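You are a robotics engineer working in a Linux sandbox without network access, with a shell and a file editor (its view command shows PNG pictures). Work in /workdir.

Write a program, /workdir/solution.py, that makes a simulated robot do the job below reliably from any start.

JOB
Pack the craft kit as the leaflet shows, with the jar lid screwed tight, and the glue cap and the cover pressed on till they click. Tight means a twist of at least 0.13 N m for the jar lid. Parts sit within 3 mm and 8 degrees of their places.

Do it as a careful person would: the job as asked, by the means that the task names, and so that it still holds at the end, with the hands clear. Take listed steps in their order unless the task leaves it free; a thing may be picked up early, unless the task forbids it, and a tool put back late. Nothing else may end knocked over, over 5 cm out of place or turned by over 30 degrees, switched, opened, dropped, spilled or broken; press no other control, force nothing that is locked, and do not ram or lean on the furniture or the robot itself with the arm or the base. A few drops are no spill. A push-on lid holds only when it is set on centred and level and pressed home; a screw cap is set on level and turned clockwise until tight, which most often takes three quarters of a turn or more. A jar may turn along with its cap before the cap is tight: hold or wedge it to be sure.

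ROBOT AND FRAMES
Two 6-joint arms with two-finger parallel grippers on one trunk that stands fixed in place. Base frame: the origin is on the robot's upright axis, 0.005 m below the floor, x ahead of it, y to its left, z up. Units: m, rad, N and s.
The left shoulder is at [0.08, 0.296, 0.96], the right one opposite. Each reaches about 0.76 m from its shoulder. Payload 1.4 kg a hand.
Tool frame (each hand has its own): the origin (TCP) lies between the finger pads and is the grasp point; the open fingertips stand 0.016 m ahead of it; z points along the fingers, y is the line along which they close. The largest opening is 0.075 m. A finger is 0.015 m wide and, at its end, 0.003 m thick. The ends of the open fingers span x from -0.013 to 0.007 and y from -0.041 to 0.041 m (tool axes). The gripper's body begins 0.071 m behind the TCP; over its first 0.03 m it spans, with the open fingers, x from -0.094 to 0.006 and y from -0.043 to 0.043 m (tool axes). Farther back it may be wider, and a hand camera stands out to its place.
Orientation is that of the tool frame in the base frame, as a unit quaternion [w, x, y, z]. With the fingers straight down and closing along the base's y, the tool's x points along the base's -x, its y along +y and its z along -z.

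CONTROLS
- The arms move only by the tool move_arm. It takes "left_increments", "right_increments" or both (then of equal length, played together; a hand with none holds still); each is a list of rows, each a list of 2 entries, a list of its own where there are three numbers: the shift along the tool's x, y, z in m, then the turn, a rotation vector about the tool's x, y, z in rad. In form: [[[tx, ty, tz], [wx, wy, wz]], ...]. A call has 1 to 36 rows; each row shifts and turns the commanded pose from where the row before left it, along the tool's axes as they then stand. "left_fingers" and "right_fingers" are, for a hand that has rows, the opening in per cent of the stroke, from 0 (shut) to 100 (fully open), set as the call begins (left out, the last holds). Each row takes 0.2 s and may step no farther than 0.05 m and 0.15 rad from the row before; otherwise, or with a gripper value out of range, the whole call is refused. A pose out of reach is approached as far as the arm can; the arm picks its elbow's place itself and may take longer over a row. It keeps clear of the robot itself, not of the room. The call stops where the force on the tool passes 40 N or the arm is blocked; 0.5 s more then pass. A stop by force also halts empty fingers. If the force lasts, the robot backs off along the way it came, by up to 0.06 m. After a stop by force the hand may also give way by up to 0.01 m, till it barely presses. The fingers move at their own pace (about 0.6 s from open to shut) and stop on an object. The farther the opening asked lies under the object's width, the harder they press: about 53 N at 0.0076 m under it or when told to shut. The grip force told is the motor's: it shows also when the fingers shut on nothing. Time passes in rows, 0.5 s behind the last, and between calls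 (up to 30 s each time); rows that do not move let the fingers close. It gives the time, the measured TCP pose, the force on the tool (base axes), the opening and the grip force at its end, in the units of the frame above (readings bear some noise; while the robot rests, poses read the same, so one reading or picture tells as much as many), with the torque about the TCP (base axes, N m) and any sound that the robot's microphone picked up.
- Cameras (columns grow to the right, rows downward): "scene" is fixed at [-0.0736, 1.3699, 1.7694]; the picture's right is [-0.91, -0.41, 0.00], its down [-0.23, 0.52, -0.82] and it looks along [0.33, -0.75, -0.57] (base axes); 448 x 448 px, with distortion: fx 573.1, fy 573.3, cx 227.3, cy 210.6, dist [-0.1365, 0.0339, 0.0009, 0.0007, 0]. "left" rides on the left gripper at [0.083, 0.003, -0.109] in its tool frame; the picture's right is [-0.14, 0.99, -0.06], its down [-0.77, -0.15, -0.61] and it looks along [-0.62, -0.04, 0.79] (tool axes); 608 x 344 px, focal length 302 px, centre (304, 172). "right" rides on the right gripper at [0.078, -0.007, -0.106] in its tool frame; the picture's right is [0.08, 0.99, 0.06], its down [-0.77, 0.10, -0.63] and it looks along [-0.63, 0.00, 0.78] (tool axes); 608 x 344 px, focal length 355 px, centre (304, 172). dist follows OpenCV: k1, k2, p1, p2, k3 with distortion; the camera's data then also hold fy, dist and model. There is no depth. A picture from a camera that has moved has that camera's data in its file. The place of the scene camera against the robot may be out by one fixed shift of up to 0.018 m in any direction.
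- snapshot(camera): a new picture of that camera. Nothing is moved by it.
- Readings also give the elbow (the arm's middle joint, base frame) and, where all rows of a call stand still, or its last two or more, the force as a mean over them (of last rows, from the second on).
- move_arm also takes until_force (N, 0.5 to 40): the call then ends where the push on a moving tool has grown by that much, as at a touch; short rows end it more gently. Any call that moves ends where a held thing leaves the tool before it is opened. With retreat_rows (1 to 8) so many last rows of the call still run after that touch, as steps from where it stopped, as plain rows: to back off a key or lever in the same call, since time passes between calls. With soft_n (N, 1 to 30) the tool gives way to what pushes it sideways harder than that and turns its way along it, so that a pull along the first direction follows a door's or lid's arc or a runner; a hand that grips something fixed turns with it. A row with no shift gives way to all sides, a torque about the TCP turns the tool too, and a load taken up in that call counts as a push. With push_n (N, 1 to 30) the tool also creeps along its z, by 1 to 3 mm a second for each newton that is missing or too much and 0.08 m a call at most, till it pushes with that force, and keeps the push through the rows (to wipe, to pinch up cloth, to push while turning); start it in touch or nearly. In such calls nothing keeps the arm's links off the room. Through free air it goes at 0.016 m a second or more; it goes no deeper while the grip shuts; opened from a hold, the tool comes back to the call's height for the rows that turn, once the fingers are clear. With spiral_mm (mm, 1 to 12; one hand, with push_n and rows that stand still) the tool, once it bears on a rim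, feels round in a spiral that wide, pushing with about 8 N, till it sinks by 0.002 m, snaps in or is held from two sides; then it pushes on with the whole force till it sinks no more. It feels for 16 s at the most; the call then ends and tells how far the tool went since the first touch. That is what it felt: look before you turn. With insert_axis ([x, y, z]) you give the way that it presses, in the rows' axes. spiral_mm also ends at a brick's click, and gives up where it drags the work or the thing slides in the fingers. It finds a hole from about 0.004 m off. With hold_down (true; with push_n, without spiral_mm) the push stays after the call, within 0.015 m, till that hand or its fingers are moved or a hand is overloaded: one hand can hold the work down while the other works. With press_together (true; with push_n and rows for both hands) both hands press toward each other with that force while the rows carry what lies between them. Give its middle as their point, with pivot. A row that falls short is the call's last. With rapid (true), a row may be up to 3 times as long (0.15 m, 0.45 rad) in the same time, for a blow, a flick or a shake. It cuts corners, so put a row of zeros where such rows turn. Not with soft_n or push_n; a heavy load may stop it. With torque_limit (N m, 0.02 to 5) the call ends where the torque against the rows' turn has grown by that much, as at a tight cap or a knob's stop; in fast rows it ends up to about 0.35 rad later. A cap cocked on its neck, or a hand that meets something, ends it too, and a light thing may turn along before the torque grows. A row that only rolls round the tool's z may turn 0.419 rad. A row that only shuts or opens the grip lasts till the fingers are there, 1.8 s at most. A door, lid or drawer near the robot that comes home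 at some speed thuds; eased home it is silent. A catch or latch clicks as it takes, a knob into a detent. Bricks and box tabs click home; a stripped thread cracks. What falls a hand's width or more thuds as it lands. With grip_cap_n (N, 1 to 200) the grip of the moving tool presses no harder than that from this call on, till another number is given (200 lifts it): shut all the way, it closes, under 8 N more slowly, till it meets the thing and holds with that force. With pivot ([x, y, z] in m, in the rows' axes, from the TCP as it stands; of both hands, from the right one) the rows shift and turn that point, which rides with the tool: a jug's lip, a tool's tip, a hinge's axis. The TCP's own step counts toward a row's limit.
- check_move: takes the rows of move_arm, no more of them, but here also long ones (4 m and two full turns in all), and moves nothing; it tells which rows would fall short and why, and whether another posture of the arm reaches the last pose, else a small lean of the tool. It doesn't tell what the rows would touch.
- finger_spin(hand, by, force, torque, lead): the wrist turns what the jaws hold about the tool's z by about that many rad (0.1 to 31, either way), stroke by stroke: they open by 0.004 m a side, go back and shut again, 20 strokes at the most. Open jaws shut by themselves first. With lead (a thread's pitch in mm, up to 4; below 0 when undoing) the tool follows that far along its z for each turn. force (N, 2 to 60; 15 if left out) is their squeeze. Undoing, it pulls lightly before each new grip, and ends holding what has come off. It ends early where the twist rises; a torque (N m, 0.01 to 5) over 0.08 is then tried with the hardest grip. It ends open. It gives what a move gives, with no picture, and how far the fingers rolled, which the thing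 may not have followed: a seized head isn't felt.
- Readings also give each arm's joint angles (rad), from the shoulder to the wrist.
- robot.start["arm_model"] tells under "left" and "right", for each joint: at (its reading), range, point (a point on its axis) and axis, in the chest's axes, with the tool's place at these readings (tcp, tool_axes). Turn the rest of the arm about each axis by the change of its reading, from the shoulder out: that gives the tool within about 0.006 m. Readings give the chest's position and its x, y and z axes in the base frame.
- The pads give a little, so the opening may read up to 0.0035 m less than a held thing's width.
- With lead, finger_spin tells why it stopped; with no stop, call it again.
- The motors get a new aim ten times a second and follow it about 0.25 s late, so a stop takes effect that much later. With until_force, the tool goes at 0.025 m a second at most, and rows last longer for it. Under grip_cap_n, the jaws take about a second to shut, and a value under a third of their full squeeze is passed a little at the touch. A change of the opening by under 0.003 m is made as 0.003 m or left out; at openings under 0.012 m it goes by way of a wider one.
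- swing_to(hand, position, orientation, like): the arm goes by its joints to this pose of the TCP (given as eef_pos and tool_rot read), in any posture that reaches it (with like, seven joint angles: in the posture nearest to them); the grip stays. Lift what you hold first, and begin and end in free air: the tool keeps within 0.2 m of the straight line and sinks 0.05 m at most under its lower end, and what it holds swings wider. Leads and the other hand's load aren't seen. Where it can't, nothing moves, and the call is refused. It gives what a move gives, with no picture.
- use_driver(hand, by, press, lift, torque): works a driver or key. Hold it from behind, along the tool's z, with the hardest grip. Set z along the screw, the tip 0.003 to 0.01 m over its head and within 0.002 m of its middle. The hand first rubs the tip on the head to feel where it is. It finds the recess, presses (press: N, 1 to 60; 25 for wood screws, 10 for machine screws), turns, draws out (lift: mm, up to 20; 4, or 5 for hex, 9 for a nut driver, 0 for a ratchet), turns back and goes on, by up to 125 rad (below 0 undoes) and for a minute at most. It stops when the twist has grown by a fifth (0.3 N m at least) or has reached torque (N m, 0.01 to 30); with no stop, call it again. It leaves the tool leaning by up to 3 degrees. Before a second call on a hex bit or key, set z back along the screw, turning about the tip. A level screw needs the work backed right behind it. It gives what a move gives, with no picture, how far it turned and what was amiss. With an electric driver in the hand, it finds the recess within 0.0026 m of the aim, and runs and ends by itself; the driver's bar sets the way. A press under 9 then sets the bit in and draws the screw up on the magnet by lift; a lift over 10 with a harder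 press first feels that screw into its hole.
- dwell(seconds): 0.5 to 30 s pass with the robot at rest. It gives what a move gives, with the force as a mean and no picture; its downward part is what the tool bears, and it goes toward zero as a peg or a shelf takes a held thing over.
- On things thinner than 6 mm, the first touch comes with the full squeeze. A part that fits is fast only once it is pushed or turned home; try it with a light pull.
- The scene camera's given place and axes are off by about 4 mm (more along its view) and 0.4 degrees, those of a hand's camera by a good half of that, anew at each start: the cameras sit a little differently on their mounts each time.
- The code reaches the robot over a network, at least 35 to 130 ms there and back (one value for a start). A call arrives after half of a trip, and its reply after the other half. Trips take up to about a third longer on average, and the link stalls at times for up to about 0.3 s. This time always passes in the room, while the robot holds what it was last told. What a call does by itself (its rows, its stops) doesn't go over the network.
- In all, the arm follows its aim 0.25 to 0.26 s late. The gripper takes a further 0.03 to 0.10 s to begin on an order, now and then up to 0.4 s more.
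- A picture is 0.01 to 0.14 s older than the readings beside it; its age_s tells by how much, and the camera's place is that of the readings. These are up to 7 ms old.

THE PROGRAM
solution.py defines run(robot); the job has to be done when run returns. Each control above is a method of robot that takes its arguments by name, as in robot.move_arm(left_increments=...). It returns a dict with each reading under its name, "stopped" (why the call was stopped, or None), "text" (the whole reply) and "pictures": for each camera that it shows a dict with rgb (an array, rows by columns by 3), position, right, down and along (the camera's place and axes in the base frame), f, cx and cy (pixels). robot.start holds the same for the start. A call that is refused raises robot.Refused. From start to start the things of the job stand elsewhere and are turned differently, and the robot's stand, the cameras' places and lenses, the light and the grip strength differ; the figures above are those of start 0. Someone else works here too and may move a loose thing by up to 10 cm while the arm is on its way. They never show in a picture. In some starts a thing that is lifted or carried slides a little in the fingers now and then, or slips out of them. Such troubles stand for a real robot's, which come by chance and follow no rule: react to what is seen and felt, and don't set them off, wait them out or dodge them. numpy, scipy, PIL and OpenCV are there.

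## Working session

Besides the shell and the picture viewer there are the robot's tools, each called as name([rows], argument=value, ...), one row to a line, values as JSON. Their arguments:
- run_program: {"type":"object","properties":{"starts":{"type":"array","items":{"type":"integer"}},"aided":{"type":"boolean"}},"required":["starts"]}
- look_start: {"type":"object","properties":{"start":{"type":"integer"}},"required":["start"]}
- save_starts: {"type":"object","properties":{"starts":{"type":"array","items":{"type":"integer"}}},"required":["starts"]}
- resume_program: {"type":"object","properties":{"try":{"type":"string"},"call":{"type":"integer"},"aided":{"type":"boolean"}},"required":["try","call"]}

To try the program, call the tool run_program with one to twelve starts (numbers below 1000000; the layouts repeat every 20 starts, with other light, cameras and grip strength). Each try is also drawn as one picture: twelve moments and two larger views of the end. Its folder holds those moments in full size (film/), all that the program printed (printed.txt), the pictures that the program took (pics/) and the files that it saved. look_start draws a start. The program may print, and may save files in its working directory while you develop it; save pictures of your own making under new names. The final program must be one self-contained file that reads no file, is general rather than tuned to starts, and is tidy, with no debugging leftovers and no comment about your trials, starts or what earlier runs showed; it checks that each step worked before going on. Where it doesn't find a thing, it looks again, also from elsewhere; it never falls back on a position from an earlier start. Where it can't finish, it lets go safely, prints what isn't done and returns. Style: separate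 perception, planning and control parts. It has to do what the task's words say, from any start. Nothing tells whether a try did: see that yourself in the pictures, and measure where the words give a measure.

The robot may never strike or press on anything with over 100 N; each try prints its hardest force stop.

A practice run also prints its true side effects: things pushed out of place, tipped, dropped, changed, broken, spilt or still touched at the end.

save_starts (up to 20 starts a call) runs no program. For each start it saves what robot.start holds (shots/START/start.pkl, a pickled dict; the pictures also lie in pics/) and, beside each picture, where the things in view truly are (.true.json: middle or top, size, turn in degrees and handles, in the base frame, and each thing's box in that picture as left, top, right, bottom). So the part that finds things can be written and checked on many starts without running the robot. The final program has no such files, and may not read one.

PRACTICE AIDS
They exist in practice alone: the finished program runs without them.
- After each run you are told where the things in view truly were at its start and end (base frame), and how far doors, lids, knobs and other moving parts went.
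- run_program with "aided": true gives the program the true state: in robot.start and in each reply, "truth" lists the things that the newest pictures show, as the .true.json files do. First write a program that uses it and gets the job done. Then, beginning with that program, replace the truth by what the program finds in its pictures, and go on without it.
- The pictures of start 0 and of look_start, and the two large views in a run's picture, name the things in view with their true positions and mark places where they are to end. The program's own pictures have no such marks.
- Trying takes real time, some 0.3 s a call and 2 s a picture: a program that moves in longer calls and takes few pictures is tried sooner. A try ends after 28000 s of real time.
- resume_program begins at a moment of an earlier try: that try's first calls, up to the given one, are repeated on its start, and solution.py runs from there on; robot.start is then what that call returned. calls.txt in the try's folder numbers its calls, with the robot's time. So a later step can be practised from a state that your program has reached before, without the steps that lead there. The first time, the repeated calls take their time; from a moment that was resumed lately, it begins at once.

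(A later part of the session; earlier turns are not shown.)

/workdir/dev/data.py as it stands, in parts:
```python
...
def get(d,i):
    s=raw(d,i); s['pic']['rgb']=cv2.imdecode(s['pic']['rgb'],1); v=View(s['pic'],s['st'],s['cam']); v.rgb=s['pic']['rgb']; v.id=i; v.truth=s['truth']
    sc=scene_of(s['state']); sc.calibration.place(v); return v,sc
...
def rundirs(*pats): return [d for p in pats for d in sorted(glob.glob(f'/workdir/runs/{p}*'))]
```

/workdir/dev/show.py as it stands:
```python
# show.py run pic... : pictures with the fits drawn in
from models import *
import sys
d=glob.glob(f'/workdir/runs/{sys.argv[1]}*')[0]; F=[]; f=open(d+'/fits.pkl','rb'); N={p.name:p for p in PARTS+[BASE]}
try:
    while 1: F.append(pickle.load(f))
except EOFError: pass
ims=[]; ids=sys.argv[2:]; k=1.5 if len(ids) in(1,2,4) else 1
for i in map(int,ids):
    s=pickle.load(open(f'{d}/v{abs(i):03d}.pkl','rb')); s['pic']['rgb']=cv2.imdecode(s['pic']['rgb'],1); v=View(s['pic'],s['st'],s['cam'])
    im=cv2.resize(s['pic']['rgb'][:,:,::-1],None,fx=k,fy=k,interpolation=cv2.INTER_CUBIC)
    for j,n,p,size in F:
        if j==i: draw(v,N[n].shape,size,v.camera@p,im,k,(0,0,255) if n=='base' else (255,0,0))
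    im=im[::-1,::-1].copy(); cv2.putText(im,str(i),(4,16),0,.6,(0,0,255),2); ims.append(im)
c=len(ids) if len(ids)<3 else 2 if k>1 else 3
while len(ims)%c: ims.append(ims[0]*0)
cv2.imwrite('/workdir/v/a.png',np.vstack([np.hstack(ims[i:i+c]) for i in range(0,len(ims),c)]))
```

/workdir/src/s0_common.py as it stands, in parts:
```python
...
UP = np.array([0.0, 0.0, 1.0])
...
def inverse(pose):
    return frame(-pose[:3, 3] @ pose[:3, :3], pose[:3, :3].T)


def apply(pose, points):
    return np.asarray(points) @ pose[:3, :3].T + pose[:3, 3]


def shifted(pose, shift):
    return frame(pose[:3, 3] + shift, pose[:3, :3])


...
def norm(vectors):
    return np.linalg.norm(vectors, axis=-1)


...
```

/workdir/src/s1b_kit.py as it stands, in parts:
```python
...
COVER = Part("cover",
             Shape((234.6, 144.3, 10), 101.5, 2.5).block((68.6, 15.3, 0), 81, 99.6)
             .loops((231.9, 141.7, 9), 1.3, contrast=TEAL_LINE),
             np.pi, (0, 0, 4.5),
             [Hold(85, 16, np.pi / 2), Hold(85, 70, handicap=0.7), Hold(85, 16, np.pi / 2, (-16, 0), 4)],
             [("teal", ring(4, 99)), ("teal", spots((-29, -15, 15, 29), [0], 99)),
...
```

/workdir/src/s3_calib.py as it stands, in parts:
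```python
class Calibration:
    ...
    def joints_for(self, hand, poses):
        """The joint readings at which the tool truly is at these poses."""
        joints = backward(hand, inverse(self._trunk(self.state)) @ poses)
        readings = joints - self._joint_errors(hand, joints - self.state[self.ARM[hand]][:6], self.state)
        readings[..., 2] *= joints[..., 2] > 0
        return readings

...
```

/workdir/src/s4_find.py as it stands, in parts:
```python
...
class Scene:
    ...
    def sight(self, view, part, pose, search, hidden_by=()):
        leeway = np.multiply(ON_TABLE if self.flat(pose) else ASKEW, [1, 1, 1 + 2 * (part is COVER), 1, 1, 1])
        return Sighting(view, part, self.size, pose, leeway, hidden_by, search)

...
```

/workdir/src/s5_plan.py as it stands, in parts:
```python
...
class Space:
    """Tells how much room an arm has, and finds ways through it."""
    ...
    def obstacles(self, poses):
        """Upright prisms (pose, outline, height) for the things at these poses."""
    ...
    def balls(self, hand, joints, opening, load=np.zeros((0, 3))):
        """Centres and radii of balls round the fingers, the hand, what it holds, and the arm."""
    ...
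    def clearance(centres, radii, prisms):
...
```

View /workdir/v/a.png

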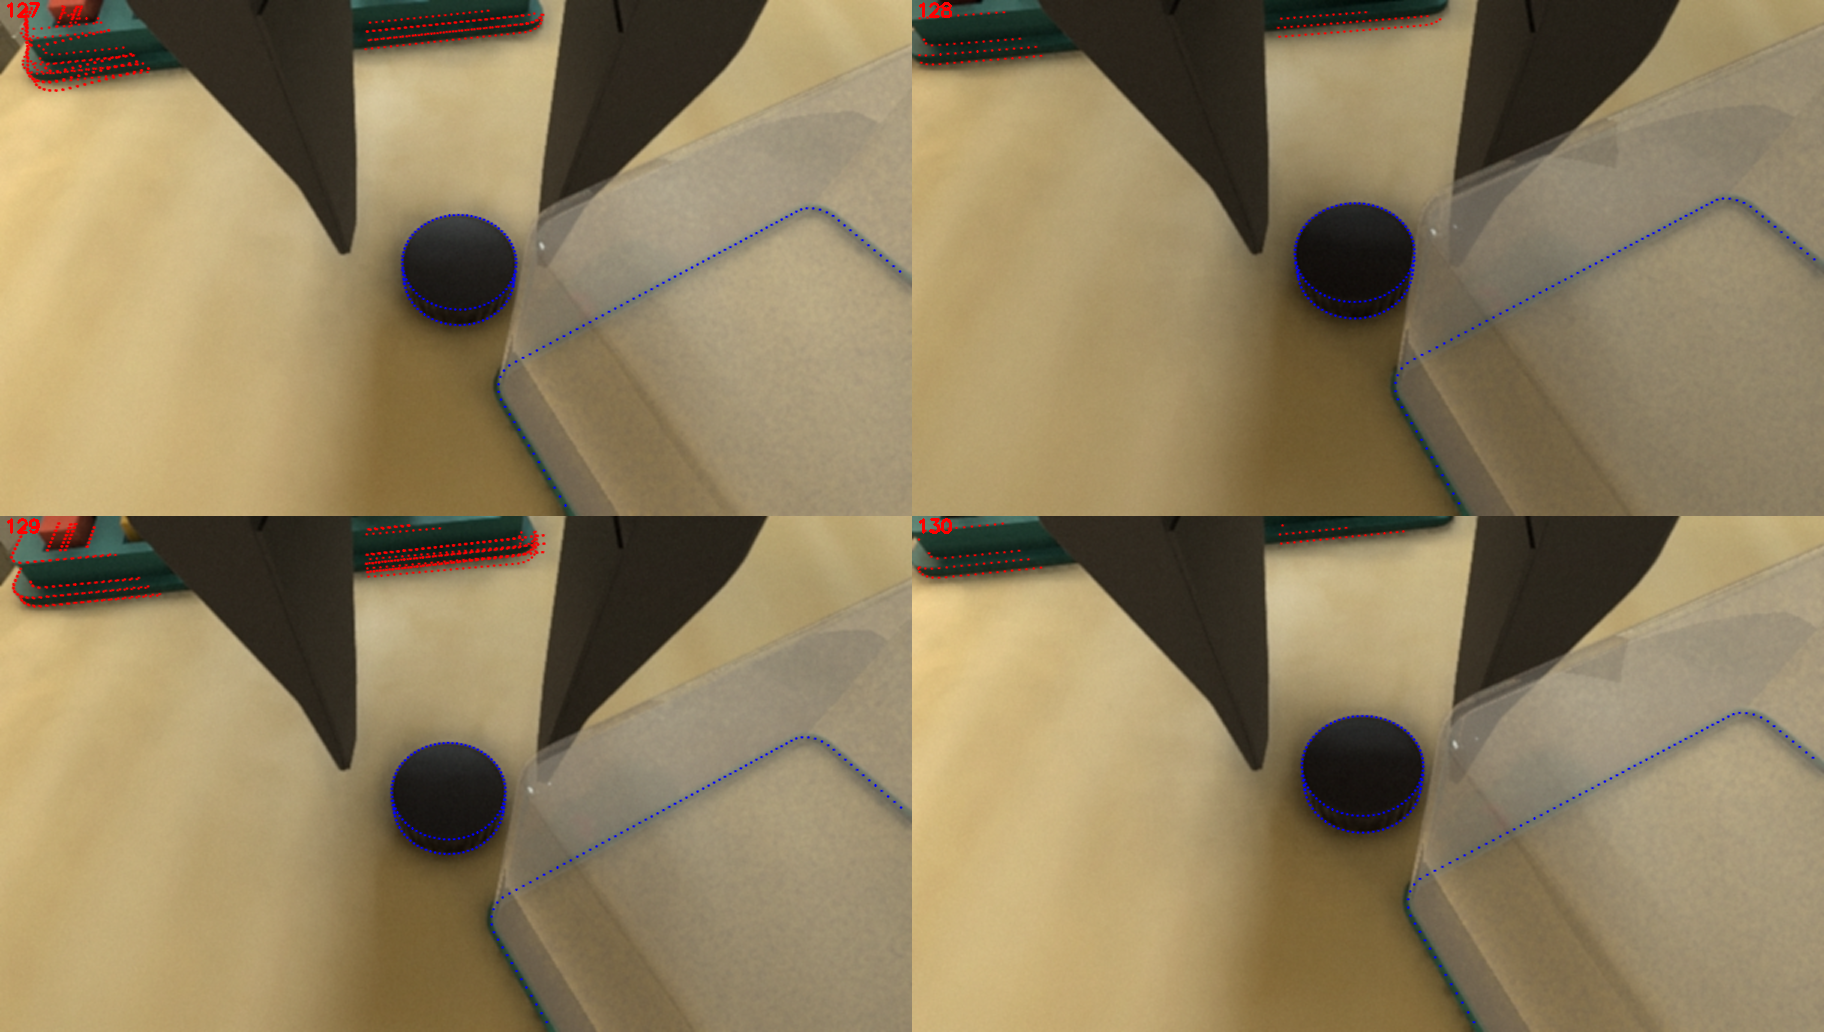

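```bash
cd /workdir/src; cat s5_plan.py; cat ../dev/st.py
```

```text
# ======================================================================================
# Planning
# ======================================================================================

DOWN = np.diag([-1.0, 1.0, -1.0])
PAD = np.array([-0.003, 0, 0.009])
TIP_CORNERS = np.array([[0.0053, 0, TIP], [-0.0066, 0, TIP]])
LEANS = np.array([-0.6, -0.45, -0.3, -0.15, 0, 0.12, 0.24, 0.36, 0.48, 0.6, 0.7, 0.78, 0.86, 1])
SURVEY = np.array([(0, 0.2, 0.99, 0.3, 0), (0.3, 0.2, 0.99, 0, 0), (0.15, 0.27, 0.99, 0, 0.8), (0, 0.27, 0.99, 0.15, 1.2),
                   (0.15, 0.34, 0.99, 0.15, 1.95), (0.6, 0.42, 0.99, 0, 1.95), (0.15, 0.34, 0.99, 0.3, 0.8),
                   (0.6, 0.42, 0.96, 0.1, 0.3)])
SHELF = (upright(0.05, 0, 0.805), (0.255, 0.86, 0), 0.064)

# Balls (x, y, z, radius; mm, tool frame) that enclose a finger, measured from its pad, and the rest of the hand.
FINGER_BALLS = np.array([(2, 1, 13, 3), (-4, 1, 13, 3), (1, 2, 3, 5), (-12, 2, 3, 5), (0, 4, -10, 6), (-22, 4, -10, 6),
                         (-2, 7, -25, 9), (-17, 7, -25, 9), (-32, 7, -25, 9), (-5, 11, -45, 14), (-26, 11, -45, 14),
                         (-48, 11, -45, 14)]) * MM
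HAND_BALLS = np.array([(x, y, -74, 17) for x in (-6, -32, -58, -82) for y in (-44, -15, 15, 44)] +
                      [(-44, 0, -110, 42), (-44, 0, -166, 45), (15, 0, -112, 14), (45, 0, -110, 14)]) * MM
CAMERA, CAMERA_RADIUS = np.array([0.08, 0, -0.107]), 0.021
LINE_OF_SIGHT = np.outer([0.2, 0.4, 0.6, 0.8], CAMERA)


def tool_axes(heading, lean=0.0, roll=0.0):
    """Fingers down, the camera behind them as seen along the heading, the fingertips leant forward."""
    return turns(2, heading) @ turns(1, -lean) @ DOWN @ turns(2, roll)


def posture(hand, inward, reach, height, lean, roll):
    """Joints from the arm's turn toward the middle, the wrist's reach and the tool's height, lean and roll."""
    axes = tool_axes(inward * INWARD[hand], lean, roll * INWARD[hand])
    place = ROOT[hand] + turns(2, inward * INWARD[hand]) @ [reach, 0, 0] + axes @ [TCP_OFFSET, 0, HAND + WRIST]
    return np.clip(backward(hand, frame((*place[:2], height), axes)), *JOINT_LIMITS)


def parked(hand):
    return posture(hand, 0.15, 0.17, 1.04, 0.25, 0)


def hull_planes(points):
    """Rows (nx, ny, d) such that the largest n.p + d is about the distance outside the points' convex hull."""
    return ConvexHull(np.asarray(points)[:, :2]).equations


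def beyond(planes, points):
    return (points[..., :2] @ planes[:, :2].T + planes[:, 2]).max(-1)


def carried(poses, points):
    """The points in each of an array of poses."""
    return points @ np.swapaxes(poses[..., :3, :3], -1, -2) + poses[..., None, :3, 3]


def moved(poses, shifts):
    return frames(poses[..., :3, 3] + shifts, poses[..., :3, :3])


class Move(NamedTuple):
    """Takes a part from start to goal. grasp is the tool's pose in the part.

    Kinds: seat, relay (to a resting place), slide (the base), drag (with the fingertips on top), screw.
    """

    cost: float
    part: Part
    hand: str
    hold: Hold | None
    grasp: np.ndarray
    start: np.ndarray
    goal: np.ndarray
    kind: str


class Space:
    """Tells how much room an arm has, and finds ways through it."""

    def __init__(self, scene):
        self.scene = scene
        self.footprints = np.zeros((0, 3))
        self.table_planes = self.open_planes = None

    def learn(self):
        """The table surely reaches as far as things have been seen on it, and no wall stands between them."""
        rims = [apply(pose, part.shape.rim * self.scene.size) for part, pose in self.scene.poses().items()]
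        self.footprints = np.vstack([self.footprints, *rims])
        self.table_planes = hull_planes(self.footprints)
        self.open_planes = hull_planes(np.vstack([self.footprints, spots((-0.2, 0.17), (-0.42, 0.42), 0)]))

    def obstacles(self, poses):
        """Upright prisms (pose, outline, height) for the things at these poses."""
        size, prisms = self.scene.size, [SHELF]
        for part, pose in poses.items():
            pieces = [((0, 0), part.shape.outline, {BASE: 17, COVER: 81}.get(part, part.shape.height))]
            if part is BASE:
                pieces += [(SPOOL.seat[:2], disc(4), 41), (ROLL.seat[:2], disc(11.3), 29)]
            if part is COVER:
                pieces += [((0, 0), (70, 16, 0), 101.5)]
            prisms += [(pose @ frame(np.r_[at, 0] * size), np.multiply(outline, size), height * size)
                       for at, outline, height in pieces]
        return prisms

    def balls(self, hand, joints, opening, load=np.zeros((0, 3))):
        """Centres and radii of balls round the fingers, the hand, what it holds, and the arm."""
        calibration = self.scene.calibration
        finger = FINGER_BALLS + [0, opening / 2, 0, 0]
        camera = np.r_[calibration.mounts.get(hand, frame(CAMERA))[:3, 3], CAMERA_RADIUS]
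        own = np.vstack([finger, finger * [1, -1, 1, 1], HAND_BALLS, camera, np.c_[load, np.zeros(len(load))]])
        _, elbow, pitch, wrist = np.moveaxis(forward(hand, joints)[1], -2, 0)
        ahead = np.cross(unit(wrist - pitch), turns(2, joints[..., 0])[..., 1])
        arm = np.stack([wrist + 0.068 * ahead] + [pitch + t * (elbow - pitch) for t in (0, 0.25, 0.5, 0.75, 1)], -2)
        centres = np.concatenate([carried(calibration.tool_at(hand, joints), own[:, :3]), arm], -2)
        return centres, np.r_[own[:, 3], 0.04, [0.048] * 5]

    @staticmethod
    def clearance(centres, radii, prisms):
        gaps = np.full(centres.shape[:-1], 1.0)
        for pose, outline, height in prisms:
            near = centres[..., 2] - radii < pose[2, 3] + height + 0.03
            x, y, z = apply(inverse(pose), centres[near]).T
            side, top = outline_distance(x, y, *outline), np.maximum(z - height, -z)
            gaps[near] = np.minimum(gaps[near], np.where((side > 0) & (top > 0), np.hypot(side, top),
                                                         np.maximum(side, top)))
        return (gaps - radii).min(-1)

    def arm_clearance(self, hand, centres, radii):
        """Room to the other arm, which waits parked."""
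        other = HANDS[hand == "left"]
        there, sizes = self.balls(other, parked(other), 0.03)
        there, sizes, big = there[sizes > 0.02], sizes[sizes > 0.02] + 0.035, radii > 0.02
        return (norm(centres[..., big, None, :] - there) - radii[big, None] - sizes).min((-1, -2))

    def trespass(self, centres, radii):
        """A cost for reaching past the things, where a wall or the leaflet (which leans back) may stand."""
        if self.open_planes is None:
            return np.zeros(centres.shape[:-2])
        past = beyond(self.open_planes, centres) + radii - 0.015
        low = past - 0.5 * (centres[..., 2] - self.scene.calibration.table)
        return 15 * np.maximum(past.max(-1), 0) + 80 * np.maximum(low.max(-1), 0)

    def raised(self, hand, joints, height):
        tool = self.scene.calibration.tool_at(hand, joints)
        if tool[2, 3] >= height:
            return joints
        off_shelf = shifted(tool, (max(0.25 - tool[0, 3], 0), 0, height - tool[2, 3]))
        return limited(self.scene.calibration.joints_for(hand, off_shelf), min(joints[2], 0.4))

    def route(self, hand, start, end, opening, load=np.zeros((0, 3))):
        """Postures from start to end along the lowest way that keeps clear, and how short of room that is."""
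        prisms, table, ways = self.obstacles(self.scene.poses()), self.scene.calibration.table, []
        prisms += [(frame(place), disc(0.1 + part.shape.outline[0] / 2 * MM), part.shape.height * MM)
                   for part, place in self.scene.lost.items() if part in self.scene.missing() and part is not self.scene.held]
        for height, fold in itertools.product(np.arange(0.08, 0.31, 0.03), (0, 0.25, 0.5)):
            a, b = (self.raised(hand, joints, table + height) for joints in (start, end))
            middle = self.raised(hand, (a + b) / 2 + fold * np.array([0, -1, 1, 0, 0, 0]), table + height)
            path = np.vstack([np.linspace(p, q, 10) for p, q in itertools.pairwise([start, a, middle, b, end])])
            centres, radii = self.balls(hand, path, opening, load)
            room = np.min([self.clearance(centres, radii, prisms), self.arm_clearance(hand, centres, radii),
                           (centres[..., 2] - radii).min(-1) - table], 0)
            gone = np.r_[0, np.cumsum(norm(np.diff(centres[:, 0], axis=0)))]
            need = np.minimum(np.minimum(room[0] + 0.15 * gone, room[-1] + 0.15 * (gone[-1] - gone)) - 0.003, 0.025)
            short = max((need - room).max(), 0)
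            ways.append((300 * short + gone[-1] + height + self.trespass(centres, radii).max(), short, path))
        _, short, path = min(ways, key=lambda way: way[0])
        return path, short


class Planner:
    """Chooses which hand takes a part, how, and by way of which resting place."""

    def __init__(self, scene, space):
        self.scene, self.space = scene, space
        self.failures, self.rounds = [], 0

    def lookouts(self):
        """Hands and postures from which the whole table shows; each round has somewhat different ones."""
        shift = np.array([0.08, 0.025, -0.015, 0, 0.4]) * np.sin(2.1 * self.rounds)
        self.rounds += 1
        return [(hand, posture(hand, *(station + np.r_[abs(shift[0]), shift[1:]]))) for hand in HANDS for station in SURVEY]

    def lookouts_on(self, place, count=3):
        """Hands and postures from which this place shows well, each from another side."""
        calibration, ranked, chosen = self.scene.calibration, [], []
        for hand in HANDS:
            joints = np.array([posture(hand, inward, reach, calibration.table + 0.19, lean, roll) for inward, reach, lean, roll
                               in itertools.product(np.arange(-0.2, 0.9, 0.2), (0.24, 0.32, 0.4, 0.45), (0, 0.15),
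                                                    np.arange(-1.8, 1.9, 0.45))])
            cameras = calibration.tool_at(hand, joints) @ calibration.mounts[hand]
            x, y, z = np.einsum("ni,nij->jn", place - cameras[:, :3, 3], cameras[:, :3, :3])
            centres, radii = self.space.balls(hand, joints, 0)
            behind_fingers = (np.abs(x) < 0.17 * z) & (y > -0.2 * z)
            cost = np.hypot(np.arctan2(x, z) / 2, np.arctan2(y, z) + 0.24) + 2 * np.abs(z - 0.3) + 0.2 * behind_fingers
            cost += self.space.trespass(centres, radii) + 9 * (self.space.arm_clearance(hand, centres, radii) < 0.02)
            ranked += zip(cost, [hand] * len(cost), joints, cameras[:, :3, 3])
        for _, hand, joints, eye in sorted(ranked, key=lambda entry: entry[0]):
            if len(chosen) < count and all(norm(eye - other) > 0.08 for *_, other in chosen):
                chosen.append((hand, joints, eye))
        return [(hand, joints) for hand, joints, _ in chosen]

    def opening(self, hold):
        return min((hold.width + hold.room) * self.scene.size, FULL_OPENING)

    def standoff(self, part, hold, tools):
        """The shift from a grasp to where the fingers are over the part and the camera sees it."""
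        way = unit(0.4 * UP - tools[..., :3, 2])
        top = 30 if part is BASE else part.shape.height
        return way / way[..., 2:] * ((top - hold.height) * self.scene.size + 0.015)

    def grasps(self, part, hold):
        headings = np.arange(0, 2 * np.pi, np.pi / 8) if hold.across is None else [hold.across - np.pi / 2]
        headings, leans = (a.ravel() for a in np.meshgrid(headings, LEANS))
        axes = tool_axes(headings, leans)
        places = np.r_[hold.at, 0] * self.scene.size - axes @ PAD
        places[:, 2] = hold.height * self.scene.size - (axes[:, 2] @ TIP_CORNERS.T).min(1)
        return frames(places, axes), leans

    def effort(self, hand, tools, shifts, opening, part, pose, others):
        """What it costs to stand at each tool pose on the part, and at its shifts; infinite where that can't be."""
        space = self.space
        joints = self.scene.calibration.joints_for(hand, np.stack([tools] + [moved(tools, s) for s in shifts], -3))
        slack = np.minimum(joints - JOINT_LIMITS[0] - [0, 0, 0.15, 0, 0, 0], JOINT_LIMITS[1] - joints).min(-2)
        able, cost = (slack > 0.03).all(-1), np.full(tools.shape[:-2], np.inf)
        if able.any():
            joints, slack = joints[able], slack[able]
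            centres, radii = space.balls(hand, joints, opening)
            body, sizes = centres[..., 2 * len(FINGER_BALLS):, :], radii[2 * len(FINGER_BALLS):]
            room = np.min([space.clearance(centres, radii, space.obstacles(others)),
                           space.clearance(body, sizes, space.obstacles({part: pose})),
                           space.arm_clearance(hand, centres, radii),
                           (body[..., 2] - sizes).min(-1) - self.scene.calibration.table], (0, 2))
            strain = np.maximum(0.2 - slack, 0).sum(1) + np.square(joints[:, 0, 4:]) @ [0.8, 0.05]
            tight = np.where(room > 0, 60 * np.maximum(0.008 - room, 0), np.inf)
            veiled = space.clearance(carried(tools[able], LINE_OF_SIGHT), 0.004, space.obstacles(others)) < 0
            cost[able] = strain + tight + veiled + space.trespass(centres, radii).max(1)
        for failed_hand, tool in self.failures:
            alike = (norm((tools - tool)[..., :3, 3]) < 0.03) & (norm((tools - tool)[..., :3, 0]) < 0.45)
            cost += 0.6 * alike * (failed_hand == hand)
        return cost

    def options(self, hand, part, hold, pose, others, final=False):
        """For each grasp: its least cost over the part's like-looking turns, and the pose so turned."""
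        grasps, leans = self.grasps(part, hold)
        variants = pose @ frames(0, turns(2, np.arange(0, 6.28, part.period or np.pi / 12)))
        tools = variants[None] @ grasps[:, None]
        shifts = [self.standoff(part, hold, tools), UP * (0.075 if part is COVER and final else 0.028)]
        cost = self.effort(hand, tools, shifts, self.opening(hold) - 0.008 * final, part, pose, others)
        most = {LID: 0, CAP: 0.25, COVER: 0.7}.get(part, 0.5) if final else np.inf
        lean_cost = np.where(np.abs(leans) > most, np.inf, (1.5 if final else 0.3) * leans**2 - np.minimum(leans, 0))
        lean_cost += 5 * np.maximum(leans - (0.5 if final else 0.86), 0)
        return cost.min(1) + lean_cost + hold.handicap * (1 if final else 0.25), variants[cost.argmin(1)]

    def _others(self, part, on_base=False):
        under = (BASE, CARRIER.get(part)) if on_base else ()
        return {other: pose for other, pose in self.scene.poses().items() if other is not part and other not in under}

    def table_of(self, part, pose, final=False, others=None):
        others = self._others(part, self.scene.on_base(pose)) if others is None else others
        holds = [BY_THE_ROLL] if part is BASE and ROLL in self.scene.seated else part.holds
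        return {(hand, hold): self.options(hand, part, hold, pose, others, final)
                for hand in HANDS for hold in holds if norm((pose[:3, 3] - ROOT[hand])[:2]) < 0.8}

    def link(self, part, picks, puts, final=False):
        """The cheapest move that two tables of options have in common, if any."""
        best = None
        for hand, hold in (key for key in picks if key in puts):
            cost = picks[hand, hold][0] + puts[hand, hold][0]
            k = cost.argmin()
            if cost[k] < (best.cost if best else np.inf):
                best = Move(cost[k], part, hand, hold, self.grasps(part, hold)[0][k], picks[hand, hold][1][k],
                            puts[hand, hold][1][k], "seat" if final else "slide" if part is BASE else "relay")
        return best

    def resting_places(self, part, base, keep_clear):
        """Free poses on the table, the handiest first, each with a cost."""
        scene, start = self.scene, self.scene.loose[part]
        places = table_grid(WORK_AREA, 0.025, scene.calibration.table).reshape(-1, 3)
        places = places[(beyond(self.space.table_planes, places) < 0) & (places[:, 0] > 0.27)]
        steps = yaw_of(start) + np.arange(0, part.period - 0.01 if part.period else 0.1, np.pi / 6)
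        places, yaws = np.repeat(places, len(steps), 0), np.tile(steps, len(places))
        rims = posed(np.vstack([part.shape.rim, part.shape.rim / 2]) * scene.size, places, yaws)
        room = self.space.clearance(rims, 0.0, self.space.obstacles(self._others(part)))
        if keep_clear is not None:
            room = np.minimum(room, beyond(keep_clear, rims).min(1) - 0.005)
        reach = {hand: norm((places - ROOT[hand])[:, :2]) for hand in HANDS}
        cost = 1.2 * norm(places - start[:3, 3]) + 12 * np.maximum(0.045 - room, 0)
        cost += 0.1 * np.abs(wrap(yaws - yaw_of(start), part.period or 1))
        for end, weight in ((start, 1.5), (scene.seat(part, base), 5)):
            cost += weight * np.min([np.maximum(np.maximum(reach[hand], norm((end[:3, 3] - ROOT[hand])[:2])), 0.43) +
                                     np.maximum(0.3 - reach[hand], 0) + 0.3 * np.maximum(reach[hand] - 0.43, 0) - 0.43
                                     for hand in HANDS], 0)
        cost[(room < 0.018) | (beyond(self.space.table_planes, rims).max(1) > 0.005)] = np.inf
        while cost.min(initial=np.inf) < np.inf:
            k = cost.argmin()
            yield cost[k], upright(*places[k], yaws[k])
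            cost[(norm(places - places[k]) < 0.04) & (yaws == yaws[k])] = np.inf

    def relay(self, part, picks, puts, base=None, keep_clear=None):
        """The first move of the cheapest way to the seat that leads over one resting place or several."""
        places, rests, best = self.resting_places(part, base, keep_clear), [], None
        for count, good_enough in ((12, 2.5), (24, 3.5), (90, 0)):
            rests += [(0.8 + 0.5 * cost, self.table_of(part, pose)) for cost, pose in itertools.islice(places, count)]
            to_go = collections.defaultdict(lambda: np.inf, {key: cost for key, (cost, _) in puts.items()})
            for _ in range(3):
                tolls = [toll + min([(cost + to_go[key]).min() for key, (cost, _) in rest.items()] +
                                    [np.inf if keep_clear is None else 5]) for toll, rest in rests]
                for toll, (_, rest) in zip(tolls, rests):
                    to_go.update({key: np.minimum(to_go[key], cost + toll) for key, (cost, _) in rest.items()})
            for toll, (_, rest) in zip(tolls, rests):
                move = self.link(part, picks, rest)
                if move and move.cost + toll < (best.cost if best else np.inf):
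                    best = move._replace(cost=move.cost + toll)
            if best and best.cost < good_enough:
                break
        return best

    def touches(self, part, start, ahead):
        """Where the fingertips may bear on a part to draw it ahead, each with a cost.

        They catch best just past an edge. On the flat top they slip, and near its front they would tip the part.
        """
        size, height, places = self.scene.size, part.shape.height, []
        if part is BASE:
            return [(apply(start, np.r_[other.seat[:2], 16] * size), 0) for other in (STAMP, BOTTLE, JAR)]
        backs = -np.sign(ahead @ start[:3, :2]) * start[:3, :2] if part.period else -ahead[:, None]
        for back, width in zip(backs.T, (HANDLE if part is COVER else part.shape).outline):
            places += [(start[:3, 3] + (UP * height + (width / 2 + past) * back) * size, cost)
                       for past, cost in ((7, 0), (4, 0.5), (-2, 1.4), (-10, 1.5), (-18, 1.7), (-24, 2.2))
                       if back @ ahead < -0.5 and (past > 0 or width + past > 0.85 * height)]
        return places

    def drag(self, part, others=None):
        """The cheapest way to draw a part into easier reach with the closed fingertips on top of it."""
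        scene, moves = self.scene, []
        start, others = scene.poses()[part], self._others(part) if others is None else others
        swing, lean, roll = (a.ravel() for a in np.meshgrid([-0.3, -0.15, 0, 0.15, 0.3], np.arange(-0.8, 1.15, 0.08),
                                                            [-1.9, -1.5, -0.8, 0, 0.8, 1.5, 1.9]))
        for hand in HANDS:
            away = (start[:3, 3] - ROOT[hand]) * [1, 1, 0]
            ahead = unit(away) * np.sign(0.3 - norm(away))
            axes = tool_axes(np.arctan2(away[1], away[0]) + swing, lean, roll)
            corners = np.einsum("nij,nj->ni", axes, TIP_CORNERS[(axes[:, 2] @ TIP_CORNERS.T).argmin(1)])
            for (touch, risk), angle, length in itertools.product(self.touches(part, start, ahead),
                                                                  (0, -0.4, 0.4, -0.8, 0.8), (0.08, 0.05, 0.03)):
                pull, tools = length * rot(UP * angle) @ ahead, frames(touch - corners, axes)
                rims = apply(start, part.shape.rim * scene.size) + np.linspace(0.3, 1, 5)[:, None, None] * pull
                if (self.space.clearance(rims, 0.0, self.space.obstacles(others)).min() < 0.012 or
                        beyond(self.space.table_planes, rims).max() > 0.02):
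                    continue
                cost = self.effort(hand, tools, [UP * 0.025, pull], 0, part, start, others)
                cost += risk * (0.6 + 10 * length) + np.abs(lean) + 0.1 * np.abs(roll) + abs(angle) - 10 * length
                if cost.min() < np.inf:
                    moves.append(Move(5 + cost.min(), part, hand, None, inverse(start) @ tools[cost.argmin()], start,
                                      shifted(start, pull), "drag"))
        return min(moves, key=lambda move: move.cost, default=None)

    def toward_seat(self, part):
        """The next move that gets the part to its seat, or nearer to that."""
        picks = self.table_of(part, self.scene.loose[part])
        puts = self.table_of(part, self.scene.seat(part), True)
        hides_the_kit = part is COVER and not self.scene.flat(self.scene.loose[part])
        moves = [None if hides_the_kit else self.link(part, picks, puts, True)]
        if not moves[0] or moves[0].cost > 1.2:
            moves.append(self.link(part, picks, picks) and self.relay(part, picks, puts))
        distance = min(norm((self.scene.loose[part][:3, 3] - ROOT[hand])[:2]) for hand in HANDS)
        if all(not move or move.cost > 6 for move in moves) and not 0.22 < distance < 0.5 and part not in (BOTTLE, JAR):
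            moves.append(self.drag(part))
        return min(filter(None, moves), key=lambda move: move.cost, default=None) or self.make_room(part)

    def out_of_the_way(self, part, keep_clear, base=None):
        puts = self.table_of(part, self.scene.seat(part, base), True, {})
        return self.relay(part, self.table_of(part, self.scene.loose[part]), puts, base, keep_clear)

    def make_room(self, part):
        """Moves a neighbour away that keeps the hands from the part."""
        pose = self.scene.poses()[part]
        for other in sorted(self.scene.loose, key=lambda other: norm((self.scene.loose[other] - pose)[:3, 3])):
            rest = {p: at for p, at in self._others(part).items() if p is not other}
            picks = self.table_of(part, pose, others=rest)
            wish = other is not part and (self.link(part, picks, picks) or self.drag(part, rest))
            if wish:
                palm = apply(wish.start @ wish.grasp, np.vstack([HAND_BALLS[:, :3], CAMERA]))
                move = self.out_of_the_way(other, hull_planes(np.vstack([palm, pose[:3, 3] + ring(0.04, 0)])))
                if move:
                    return move
        return None

    def workable(self, base):
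        """Whether a hand could seat every part that is still to go in, with the base at this pose."""
        return all(any(np.isfinite(cost).any() for cost, _ in
                       self.table_of(part, self.scene.seat(part, base), True, {}).values())
                   for part in PARTS[::-1] if part not in self.scene.seated)

    def swept(self, goal):
        return hull_planes(np.vstack([self.scene.hull(BASE, pose) for pose in (self.scene.calibration.base, goal)]))

    def in_the_way(self, planes):
        return [part for part, pose in self.scene.loose.items()
                if beyond(planes, self.scene.hull(part, pose)).min() < 0.011]

    def base_goal(self):
        """The pose for the base that brings its seats within easy reach for the least shifting of things."""
        scene, start, ranked = self.scene, self.scene.calibration.base, []
        parts = [part for part in PARTS if part not in scene.seated]
        roots = np.array([ROOT[hand][:2] for hand in HANDS])[:, None]
        fetch = norm(np.array([scene.loose.get(part, start)[:2, 3] for part in parts]) - roots)
        for dx, dy, turn in itertools.product(np.arange(-0.3, 0.05, 0.02), np.arange(-0.24, 0.25, 0.02),
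                                              (0, -0.22, 0.22, -0.45, 0.45)):
            goal = nudged(start, np.r_[dx, dy, 0, UP * turn])
            rim = apply(goal, BASE.shape.rim * scene.size)
            reach = norm(apply(goal, np.array([part.seat for part in parts]) * scene.size)[:, :2] - roots)
            if rim[:, 0].min() < 0.25 or (LID in parts and reach[:, parts.index(LID)].min() > 0.44):
                continue
            leans = np.maximum(np.stack([np.maximum(reach, fetch), reach]) - 0.45, 0).min(1) / 0.22
            cost = np.minimum(np.where(leans[0] < 0.48, 2 * leans[0]**2, 9), 1 + 2 * leans[1]**2).sum()
            cost += 40 * max(reach[fetch[:, -1].argmin(), -1] - 0.47, 0)  # the cover is too big to hand over
            cost += 100 * max(beyond(self.space.table_planes, rim).max() - 0.015, 0)
            cost += sum(3 if part is COVER else 1 for part in self.in_the_way(self.swept(goal)))
            ranked.append((cost + 4 * np.hypot(dx, dy) + abs(turn) + 0.6 * (norm([dx, dy, turn]) > 0.01), goal))
        ranked.sort(key=lambda entry: entry[0])
        return next((goal for _, goal in ranked[:80] if self.workable(shifted(goal, (0.01, 0, 0)))), None)

    def toward_base_goal(self, goal):
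        """The next move that gets the base to its goal: things in its way go first."""
        planes, start = self.swept(goal), self.scene.calibration.base
        blockers = self.in_the_way(planes)
        for part in sorted(blockers, key=lambda part: -part.shape.outline[1]):
            move = self.out_of_the_way(part, planes, goal)
            if move:
                return move
        if blockers:
            return None
        picks = self.table_of(BASE, start, others={p: at for p, at in self._others(BASE).items()
                                                   if p is not ROLL or p in self.scene.loose})
        for share in (1, 0.5):
            puts = self.table_of(BASE, nudged(start, share * twist_between(start, goal)), others=self.scene.loose)
            move = self.link(BASE, picks, puts)
            if move:
                return move
        return self.drag(BASE) or self.make_room(BASE)

    def stroke(self):
        """The longest and easiest clockwise stroke on the jar's lid."""
        seat, hold, step, moves = self.scene.seat(LID), LID.holds[0]._replace(height=4), np.pi / 12, []
        grasp = self.grasps(LID, hold)[0][LEANS == 0][0]
        poses = seat @ frames(0, turns(2, -step * np.arange(33)))
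        for hand in HANDS:
            cost = self.effort(hand, poses @ grasp, [UP * 0.03], self.opening(hold), LID, seat, self._others(LID, True))
            moves += [Move(cost[k:k + n + 1].max() - n * step, LID, hand, hold, grasp, poses[k], poses[k + n], "screw")
                      for k in range(24) for n in range(2, 9)]
        return min((move for move in moves if move.cost < np.inf), key=lambda move: move.cost, default=None)

    def next_move(self, part):
        """What to do next for this part. The base is brought within easy reach first."""
        scene, base = self.scene, self.scene.calibration.base
        if part is LID and part in scene.seated:
            return self.stroke() or self.drag(BASE)
        if not scene.seated or not self.workable(base):
            goal = self.base_goal()
            move = goal is not None and not np.allclose(goal, base) and self.toward_base_goal(goal)
            if move:
                return move
        return self.toward_seat(part)


from data import *
def load(run,call):
    st=pickle.load(open(glob.glob(f'/workdir/runs/{run}*/state_{call}.pkl')[0],'rb')); sc=scene_of(st); sp=Space(sc); sp.footprints=st['foot']; sp.learn(); return sc,sp,Planner(sc,sp)
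def desc(m): return m and f"{m.part.name} {m.kind} {m.hand} lean{np.arccos(min(1,-m.grasp[2,2]))*57:.0f} {m.hold and m.hold[:4]} cost{m.cost:.1f} {(m.start[:2,3]*1000).round()} {(m.goal[:2,3]*1000).round()} turn{wrap(yaw_of(m.goal)-yaw_of(m.start))*57:.0f}"
```

```bash
cd /workdir/dev; cat data.py | head -60; cat > /tmp/c.py <<'E'
from st import *
np.set_printoptions(suppress=True,precision=1,linewidth=200)
d=rundirs('028_start104')[0]
for i,dz in ((128,-0.009),(128,-0.015),(130,-0.014),(131,0)):
    v,sc=get(d,i); sp=Space(sc)
    cov=sc.sight(v,COVER,sc.loose[COVER],6).pose
    tool=shifted(v.tool,UP*dz); j=sc.calibration.joints_for('right',tool)
    c,r=sp.balls('right',j,v.opening)
    g=np.array([sp.clearance(c[k:k+1],r[k:k+1],sp.obstacles({COVER:cov})) for k in range(len(r))])
    for k in g.argsort()[:4]: print(i,k,round(g[k]*1000,1),apply(inverse(tool),c[k])*1000,r[k]*1000)
    top=apply(inverse(tool)@cov,(COVER.shape.rim+UP*80)*sc.size)*1000
    print(top[norm(top[:,:2]).argsort()[:5]], sc.size)
E
PYTHONPATH=. python /tmp/c.py
```

```text
# views of aided runs with the true poses of the parts (through the base fit)
from models import *
TN={STAMP:'stamp block',SPOOL:'yarn spool',ROLL:'sticker roll',BOTTLE:'glue bottle',JAR:'glitter jar',CAP:'bottle cap',LID:'jar lid',COVER:'kit cover',BASE:'kit base'}
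N={p.name:p for p in PARTS+[BASE]}
def fits(d):
    F=[]; f=open(d+'/fits.pkl','rb')
    try:
        while 1: F.append(pickle.load(f))
    except EOFError: return F
def scene_of(st):
    sc=Scene(); C=sc.calibration
    C.state,C.covariance,C.mounts=st['state'].copy(),st['cov'].copy(),st['mounts']; sc.loose={N[n]:x for n,x in st['loose'].items()}; sc.seated={N[n]:x for n,x in st['seated'].items()}
    sc.base_found=True; sc.fast={N[n] for n in st['fast']}; sc.held=N.get(st['held']); sc.in_hand=st['in_hand']; return sc
def raw(d,i): return pickle.load(open(f'{d}/v{i:03d}.pkl','rb'))
def get(d,i):
    s=raw(d,i); s['pic']['rgb']=cv2.imdecode(s['pic']['rgb'],1); v=View(s['pic'],s['st'],s['cam']); v.rgb=s['pic']['rgb']; v.id=i; v.truth=s['truth']
    sc=scene_of(s['state']); sc.calibration.place(v); return v,sc
def true_in_base(v,part,near):
    b=[t for t in v.truth if t['name']=='kit base']; ts=[t for t in v.truth if t['name']==TN.get(part,'chalk pastel')]
    if not b or not ts: return None,None
    b=b[0]; B=upright(*b['centre'][:2],(b['foot_top_z'][0]+b['centre'][2]-b['size'][2]/2)/2,np.radians(b['yaw']))
    P=[(inverse(B)@upright(*t['centre'][:2],(t['centre'][2]+sum(t['foot_top_z']))/3-t['size'][2]/2,np.radians(t['yaw'])),t) for t in ts]
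    return min(P,key=lambda p:norm((p[0]-near)[:3,3]))
def rundirs(*pats): return [d for p in pats for d in sorted(glob.glob(f'/workdir/runs/{p}*'))]Traceback (most recent call last):
  File "/tmp/c.py", line 1, in <module>
    from st import *
  File "/workdir/dev/st.py", line 1, in <module>
    from data import *
  File "/workdir/dev/data.py", line 2, in <module>
    from models import *
  File "/workdir/dev/models.py", line 3, in <module>
    for f_ in sorted(glob.glob('/workdir/src/s*.py')): exec(compile(open(f_).read(),f_,'exec'))
                                                       ~~~~^^^^^^^^^^^^^^^^^^^^^^^^^^^^^^^^^^^^
  File "/workdir/src/s0_common.py", line 8, in <module>
    import cv2
ModuleNotFoundError: No module named 'cv2'
```

```bash
cd /workdir/dev; cp /tmp/c.py tmp_c.py; python tmp_c.py
```

```text
128 21 0.4 [ -5.  -36.2 -45. ] 14.0
128 18 5.0 [ -2.  -32.2 -25. ] 9.000000000000002
128 24 7.4 [ -6. -44. -74.] 17.0
128 16 8.0 [  0.  -29.2 -10. ] 6.0
[[ 22.1 -20.7 -51.4]
 [ 31.2 -11.7 -51.4]
 [ 15.7 -30.6 -51.4]
 [  9.4 -40.5 -51.3]
 [ 43.1 -16.  -51.4]] 0.0009444617195349686
128 21 0.4 [ -5.  -36.2 -45. ] 14.0
128 24 2.2 [ -6. -44. -74.] 17.0
128 18 5.0 [ -2.  -32.2 -25. ] 9.000000000000002
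128 16 8.0 [  0.  -29.2 -10. ] 6.0
[[ 22.1 -20.7 -57.4]
 [ 31.2 -11.7 -57.4]
 [ 15.7 -30.6 -57.4]
 [  9.4 -40.5 -57.3]
 [ 43.  -16.  -57.4]] 0.0009444617195349686
130 24 2.6 [ -6. -44. -74.] 17.0
130 21 2.7 [ -5.  -36.2 -45. ] 14.0
130 18 7.4 [ -2.  -32.2 -25. ] 9.000000000000002
130 16 10.3 [  0.  -29.2 -10. ] 6.0
[[ 22.8 -23.7 -58.6]
 [ 31.9 -14.6 -58.6]
 [ 16.5 -33.6 -58.6]
 [ 10.2 -43.5 -58.7]
 [ 43.8 -18.9 -58.6]] 0.0009443199307796919
131 24 2.0 [ -6. -44. -74.] 17.0
131 21 6.2 [ -5.  -27.9 -45. ] 14.0
131 18 10.7 [ -2.  -23.9 -25. ] 9.000000000000002
131 16 13.6 [  0.  -20.9 -10. ] 6.0
[[ 23.1 -21.4 -58.7]
 [ 32.2 -12.3 -58.7]
 [ 16.8 -31.3 -58.7]
 [ 10.5 -41.2 -58.7]
 [ 44.1 -16.6 -58.7]] 0.0009443199307796919
```

```bash
cd /workdir/dev; grep -n "MOVE" ../runs/028_start113/log.txt | head -12 | cut -c1-150; ./ctx 028_start113 300,560 base | grep -v '^ #' | head -70; python show.py 028_start113 57 61 -61 64
```

```text
39:MOVE @37 glue cap relay right lean0 w17 cost0.9 [ 396.7 -171.5] [275. -75.] cpu42
80:MOVE @57 base slide right lean14 w22.6 cost0.0 [ 541.7 -156. ] [ 421.7 -176. ] cpu43
100:MOVE @70 orange chalk seat left lean7 w15 cost0.2 [373.7 125.3] [ 378.4 -101.1] cpu44
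112:MOVE @75 orange chalk seat right lean14 w15 cost0.2 [375.8 111.6] [ 378.4 -101.1] cpu45
177:MOVE @102 yellow chalk seat right lean21 w15 cost0.3 [338.1 190.2] [ 386.  -129.7] cpu47
225:MOVE @121 grey chalk relay left lean34 w15 cost2.0 [611.   55.4] [400.  25.] cpu49
234:MOVE @126 grey chalk relay left lean34 w15 cost2.7 [608.3  67.2] [400.  25.] cpu50
288:MOVE @144 grey chalk seat right lean0 w15 cost0.1 [400.   25.1] [ 394.2 -156.2] cpu52
477:MOVE @216 grey chalk seat right lean0 w15 cost0.7 [399.1  24.9] [ 394.7 -154.4] cpu57
530:MOVE @234 pink chalk seat right lean9 w15 cost0.4 [270.6  32.7] [ 401.3 -185.9] cpu59
619:MOVE @270 stamp seat right lean0 w30 cost0.1 [ 314.  -180.5] [ 392.2 -224.9] cpu63
672:MOVE @288 spool seat right lean9 w34 cost0.4 [ 223.9 -344.2] [ 464.8 -203.4] cpu65
 fit 57 base q0.74 c1.00 sh0.77 n967 [ 1.6 -0.3 -0.4 -0.1 0. -0.3]
 gauge [-2.2 1.3 29.7 -0.3 0.1 1.3] TRUE [-0.4 -2. ] z[29.7 43.7] tilt1 yaw-2.0
 fit 58 base q0.73 c1.00 sh0.72 n871 [ 0. 1.6 -0.5 0.1 0. 0. ]
 gauge [ 1.4 -2.2 9.1 -0.2 0. -0.7] TRUE [4.2 0. ] z[ 9.7 23.7] tilt1 yaw-3.0
 fit 59 base q0.73 c1.00 sh0.71 n854 [ 0.9 1.7 0.2 0.1 -0.1 0.1]
 gauge [-1.3 -0.6 8.5 0.3 0.1 0.3] TRUE [ 1.8 -1.5] z[ 8.7 22.7] tilt0 yaw-3.0
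 fit 60 base q0.72 c1.00 sh0.72 n878 [ 0.8 -0.2 0.2 0.1 -0. -0.2]
 gauge [-0.5 0.7 8.7 0.2 0. -1.3] TRUE [ 0.8 -1.2] z[ 9.7 23.7] tilt1 yaw-3.0
 fit 61 base q0.73 c1.00 sh0.72 n867 [ 0.7 -0.2 0.1 0.1 -0. -0.1]
 gauge [-0.5 -0.2 9. 0.2 0. 0.9] TRUE [ 2. -0.5] z[ 9.7 23.7] tilt1 yaw-2.0
 fit 62 base q0.75 c1.00 sh0.71 n853 [ 0.4 -0.3 -1.3 0.1 0.1 -0.1]
 gaugeS [0.3 0.3 6.3 0.5 0. 1.2] TRUE [1.3 0.7] z[ 5.7 20.7] tilt1 yaw-2.0
 fit 63 base q0.73 c1.00 sh0.75 n915 [ 0.1 -0.1 0.4 0.1 -0. 0. ]
 gauge [-0.8 0.2 15.7 0.6 0.1 1.7] TRUE [ 1.1 -0.3] z[14.7 29.7] tilt2 yaw-2.0
 fit 64 base q0.75 c1.00 sh0.71 n870 [ 0.3 -0.3 -0.2 0.1 -0. -0.1]
 gauge [-0.2 0.2 9.1 0.4 0.1 -0.4] TRUE [ 1.1 -0.3] z[ 8.7 23.7] tilt2 yaw-4.0
 fit 65 base q0.73 c1.00 sh0.71 n857 [-0.3 0.1 -1.9 0.1 0.1 0.1]
 gaugeS [-1.2 0.7 7.3 0.5 0.1 0.4] TRUE [ 1.1 -0.3] z[ 4.7 20.7] tilt3 yaw-4.0
 fit 66 base q0.74 c1.00 sh0.74 n913 [-0.5 1.2 0.7 0.1 -0. 0.2]
 gauge [-2. 0.4 16.9 0.3 0.5 -0.4] TRUE [ 0.8 -1.2] z[14.7 30.7] tilt3 yaw-4.0
 fit 67 base q0.73 c1.00 sh0.70 n861 [ 0.2 0.3 -0.3 0.1 -0. -0. ]
 gauge [ 1.5 0.7 10.9 0.3 -0.2 0.7] TRUE [1.7 2.6] z[ 7.7 25.7] tilt4 yaw-4.0
 fit 68 base q0.72 c1.00 sh0.70 n854 [ 0.1 -0.3 0.2 0.1 -0. -0.1]
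 gauge [ 2.2 0.3 9. -0.1 -0.2 0.3] TRUE [2.7 2.4] z[ 5.7 23.7] tilt4 yaw-4.0
 fit 69 base q0.72 c1.00 sh0.70 n853 [-0.4 -0.1 -2.3 0.1 0. -0.1]
 gaugeS [ 2.4 -0. 6.5 -0.2 -0.2 -0.1] TRUE [2.7 2.4] z[ 5.7 20.7] tilt3 yaw-4.0
 fit 70 base q0.74 c1.00 sh0.73 n912 [-0.5 0.9 0.8 0.1 -0. 0.1]
 gauge [ 1.9 -0.7 14.1 0.4 -1.3 -2.7] TRUE [ 2. -0.5] z[15.7 30.7] tilt2 yaw-4.0
 fit 71 base q0.72 c1.00 sh0.70 n860 [-0. 1.1 0.4 0.1 -0.1 0.2]
 gauge [-2.2 -0.4 9.5 0.2 0.2 -0.3] TRUE [ 1.1 -4.4] z[10.7 26.7] tilt2 yaw-2.0
 fit 72 base q0.72 c1.00 sh0.68 n829 [-0.3 0.8 -1.2 0. 0. 0.2]
 gaugeS [-2.1 -0.5 4.1 0.5 -0.3 -0.5] TRUE [ 1.1 -4.4] z[ 5.7 20.7] tilt2 yaw-2.0
SETBACK the grey chalk doesn't go in
 fit 73 base q0.79 c1.00 sh0.45 n484 [-0.8 -0.7 0.1 0.1 0. -0.3]
 fit 74 base q0.80 c1.00 sh0.38 n407 [-0.3 -0.2 1.3 0.1 -0. -0.1]
MOVE @216 grey chalk seat right lean0 w15 cost0.7 [399.1 24.9] [ 394.7 -154.4] cpu57
 fit 75 base q0.80 c1.00 sh0.39 n409 [-0.4 1.1 0.1 0.1 -0. 0.1]
 fit 76 base q0.81 c1.00 sh0.34 n344 [ 0.2 0.7 -0.2 0.1 -0.1 0.1]
 fit 79 base q0.71 c1.00 sh0.72 n909 [ 0.7 -1.1 -0.4 -0. -0. -0.2]
 gauge [-1. 1.8 26.9 0.3 0.1 -0.4] TRUE [-0.1 -1. ] z[27.7 41.7] tilt0 yaw-2.0
 fit 80 base q0.72 c1.00 sh0.73 n891 [ 0.9 -1.3 -0.2 0. -0.1 -0.2]
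 gauge [-0.5 0.2 9.8 0.2 0. 0.2] TRUE [ 0.8 -1.2] z[10.7 24.7] tilt1 yaw-2.0
 fit 81 base q0.72 c1.00 sh0.70 n836 [-0.7 -2.8 -0.8 -0. -0.1 -1. ]
 gaugeS [-0.6 1.5 -0.4 0.4 0.3 0.4] TRUE [-0.5 -0.3] z[-0.3 14.7] tilt1 yaw0.0
 fit 82 base q0.67 c1.00 sh0.78 n955 [-0.1 -1.4 0.5 -0. -0. -0.2]
 DONE grey chalk TRUE [-0.5 -0.3] z[-0.3 13.7] tilt0 yaw0.0
MOVE @234 pink chalk seat right lean9 w15 cost0.4 [270.6 32.7] [ 401.3 -185.9] cpu59
 fit 83 base q0.75 c1.00 sh0.21 n243 [-0.8 -2. -0.3 -0.1 0. -0.2]
 fit 84 base q0.76 c1.00 sh0.16 n178 [-0.7 -0.2 -0.1 -0. -0. -0. ]
 fit 87 base q0.73 c1.00 sh0.76 n922 [-1.3 -1.6 -0.2 0. 0.2 -0.1]
 gauge [ 0.6 1.5 25.5 0. -0.2 -0.2] TRUE [-1.1 1.5] z[25.7 39.7] tilt0 yaw-1.0
```

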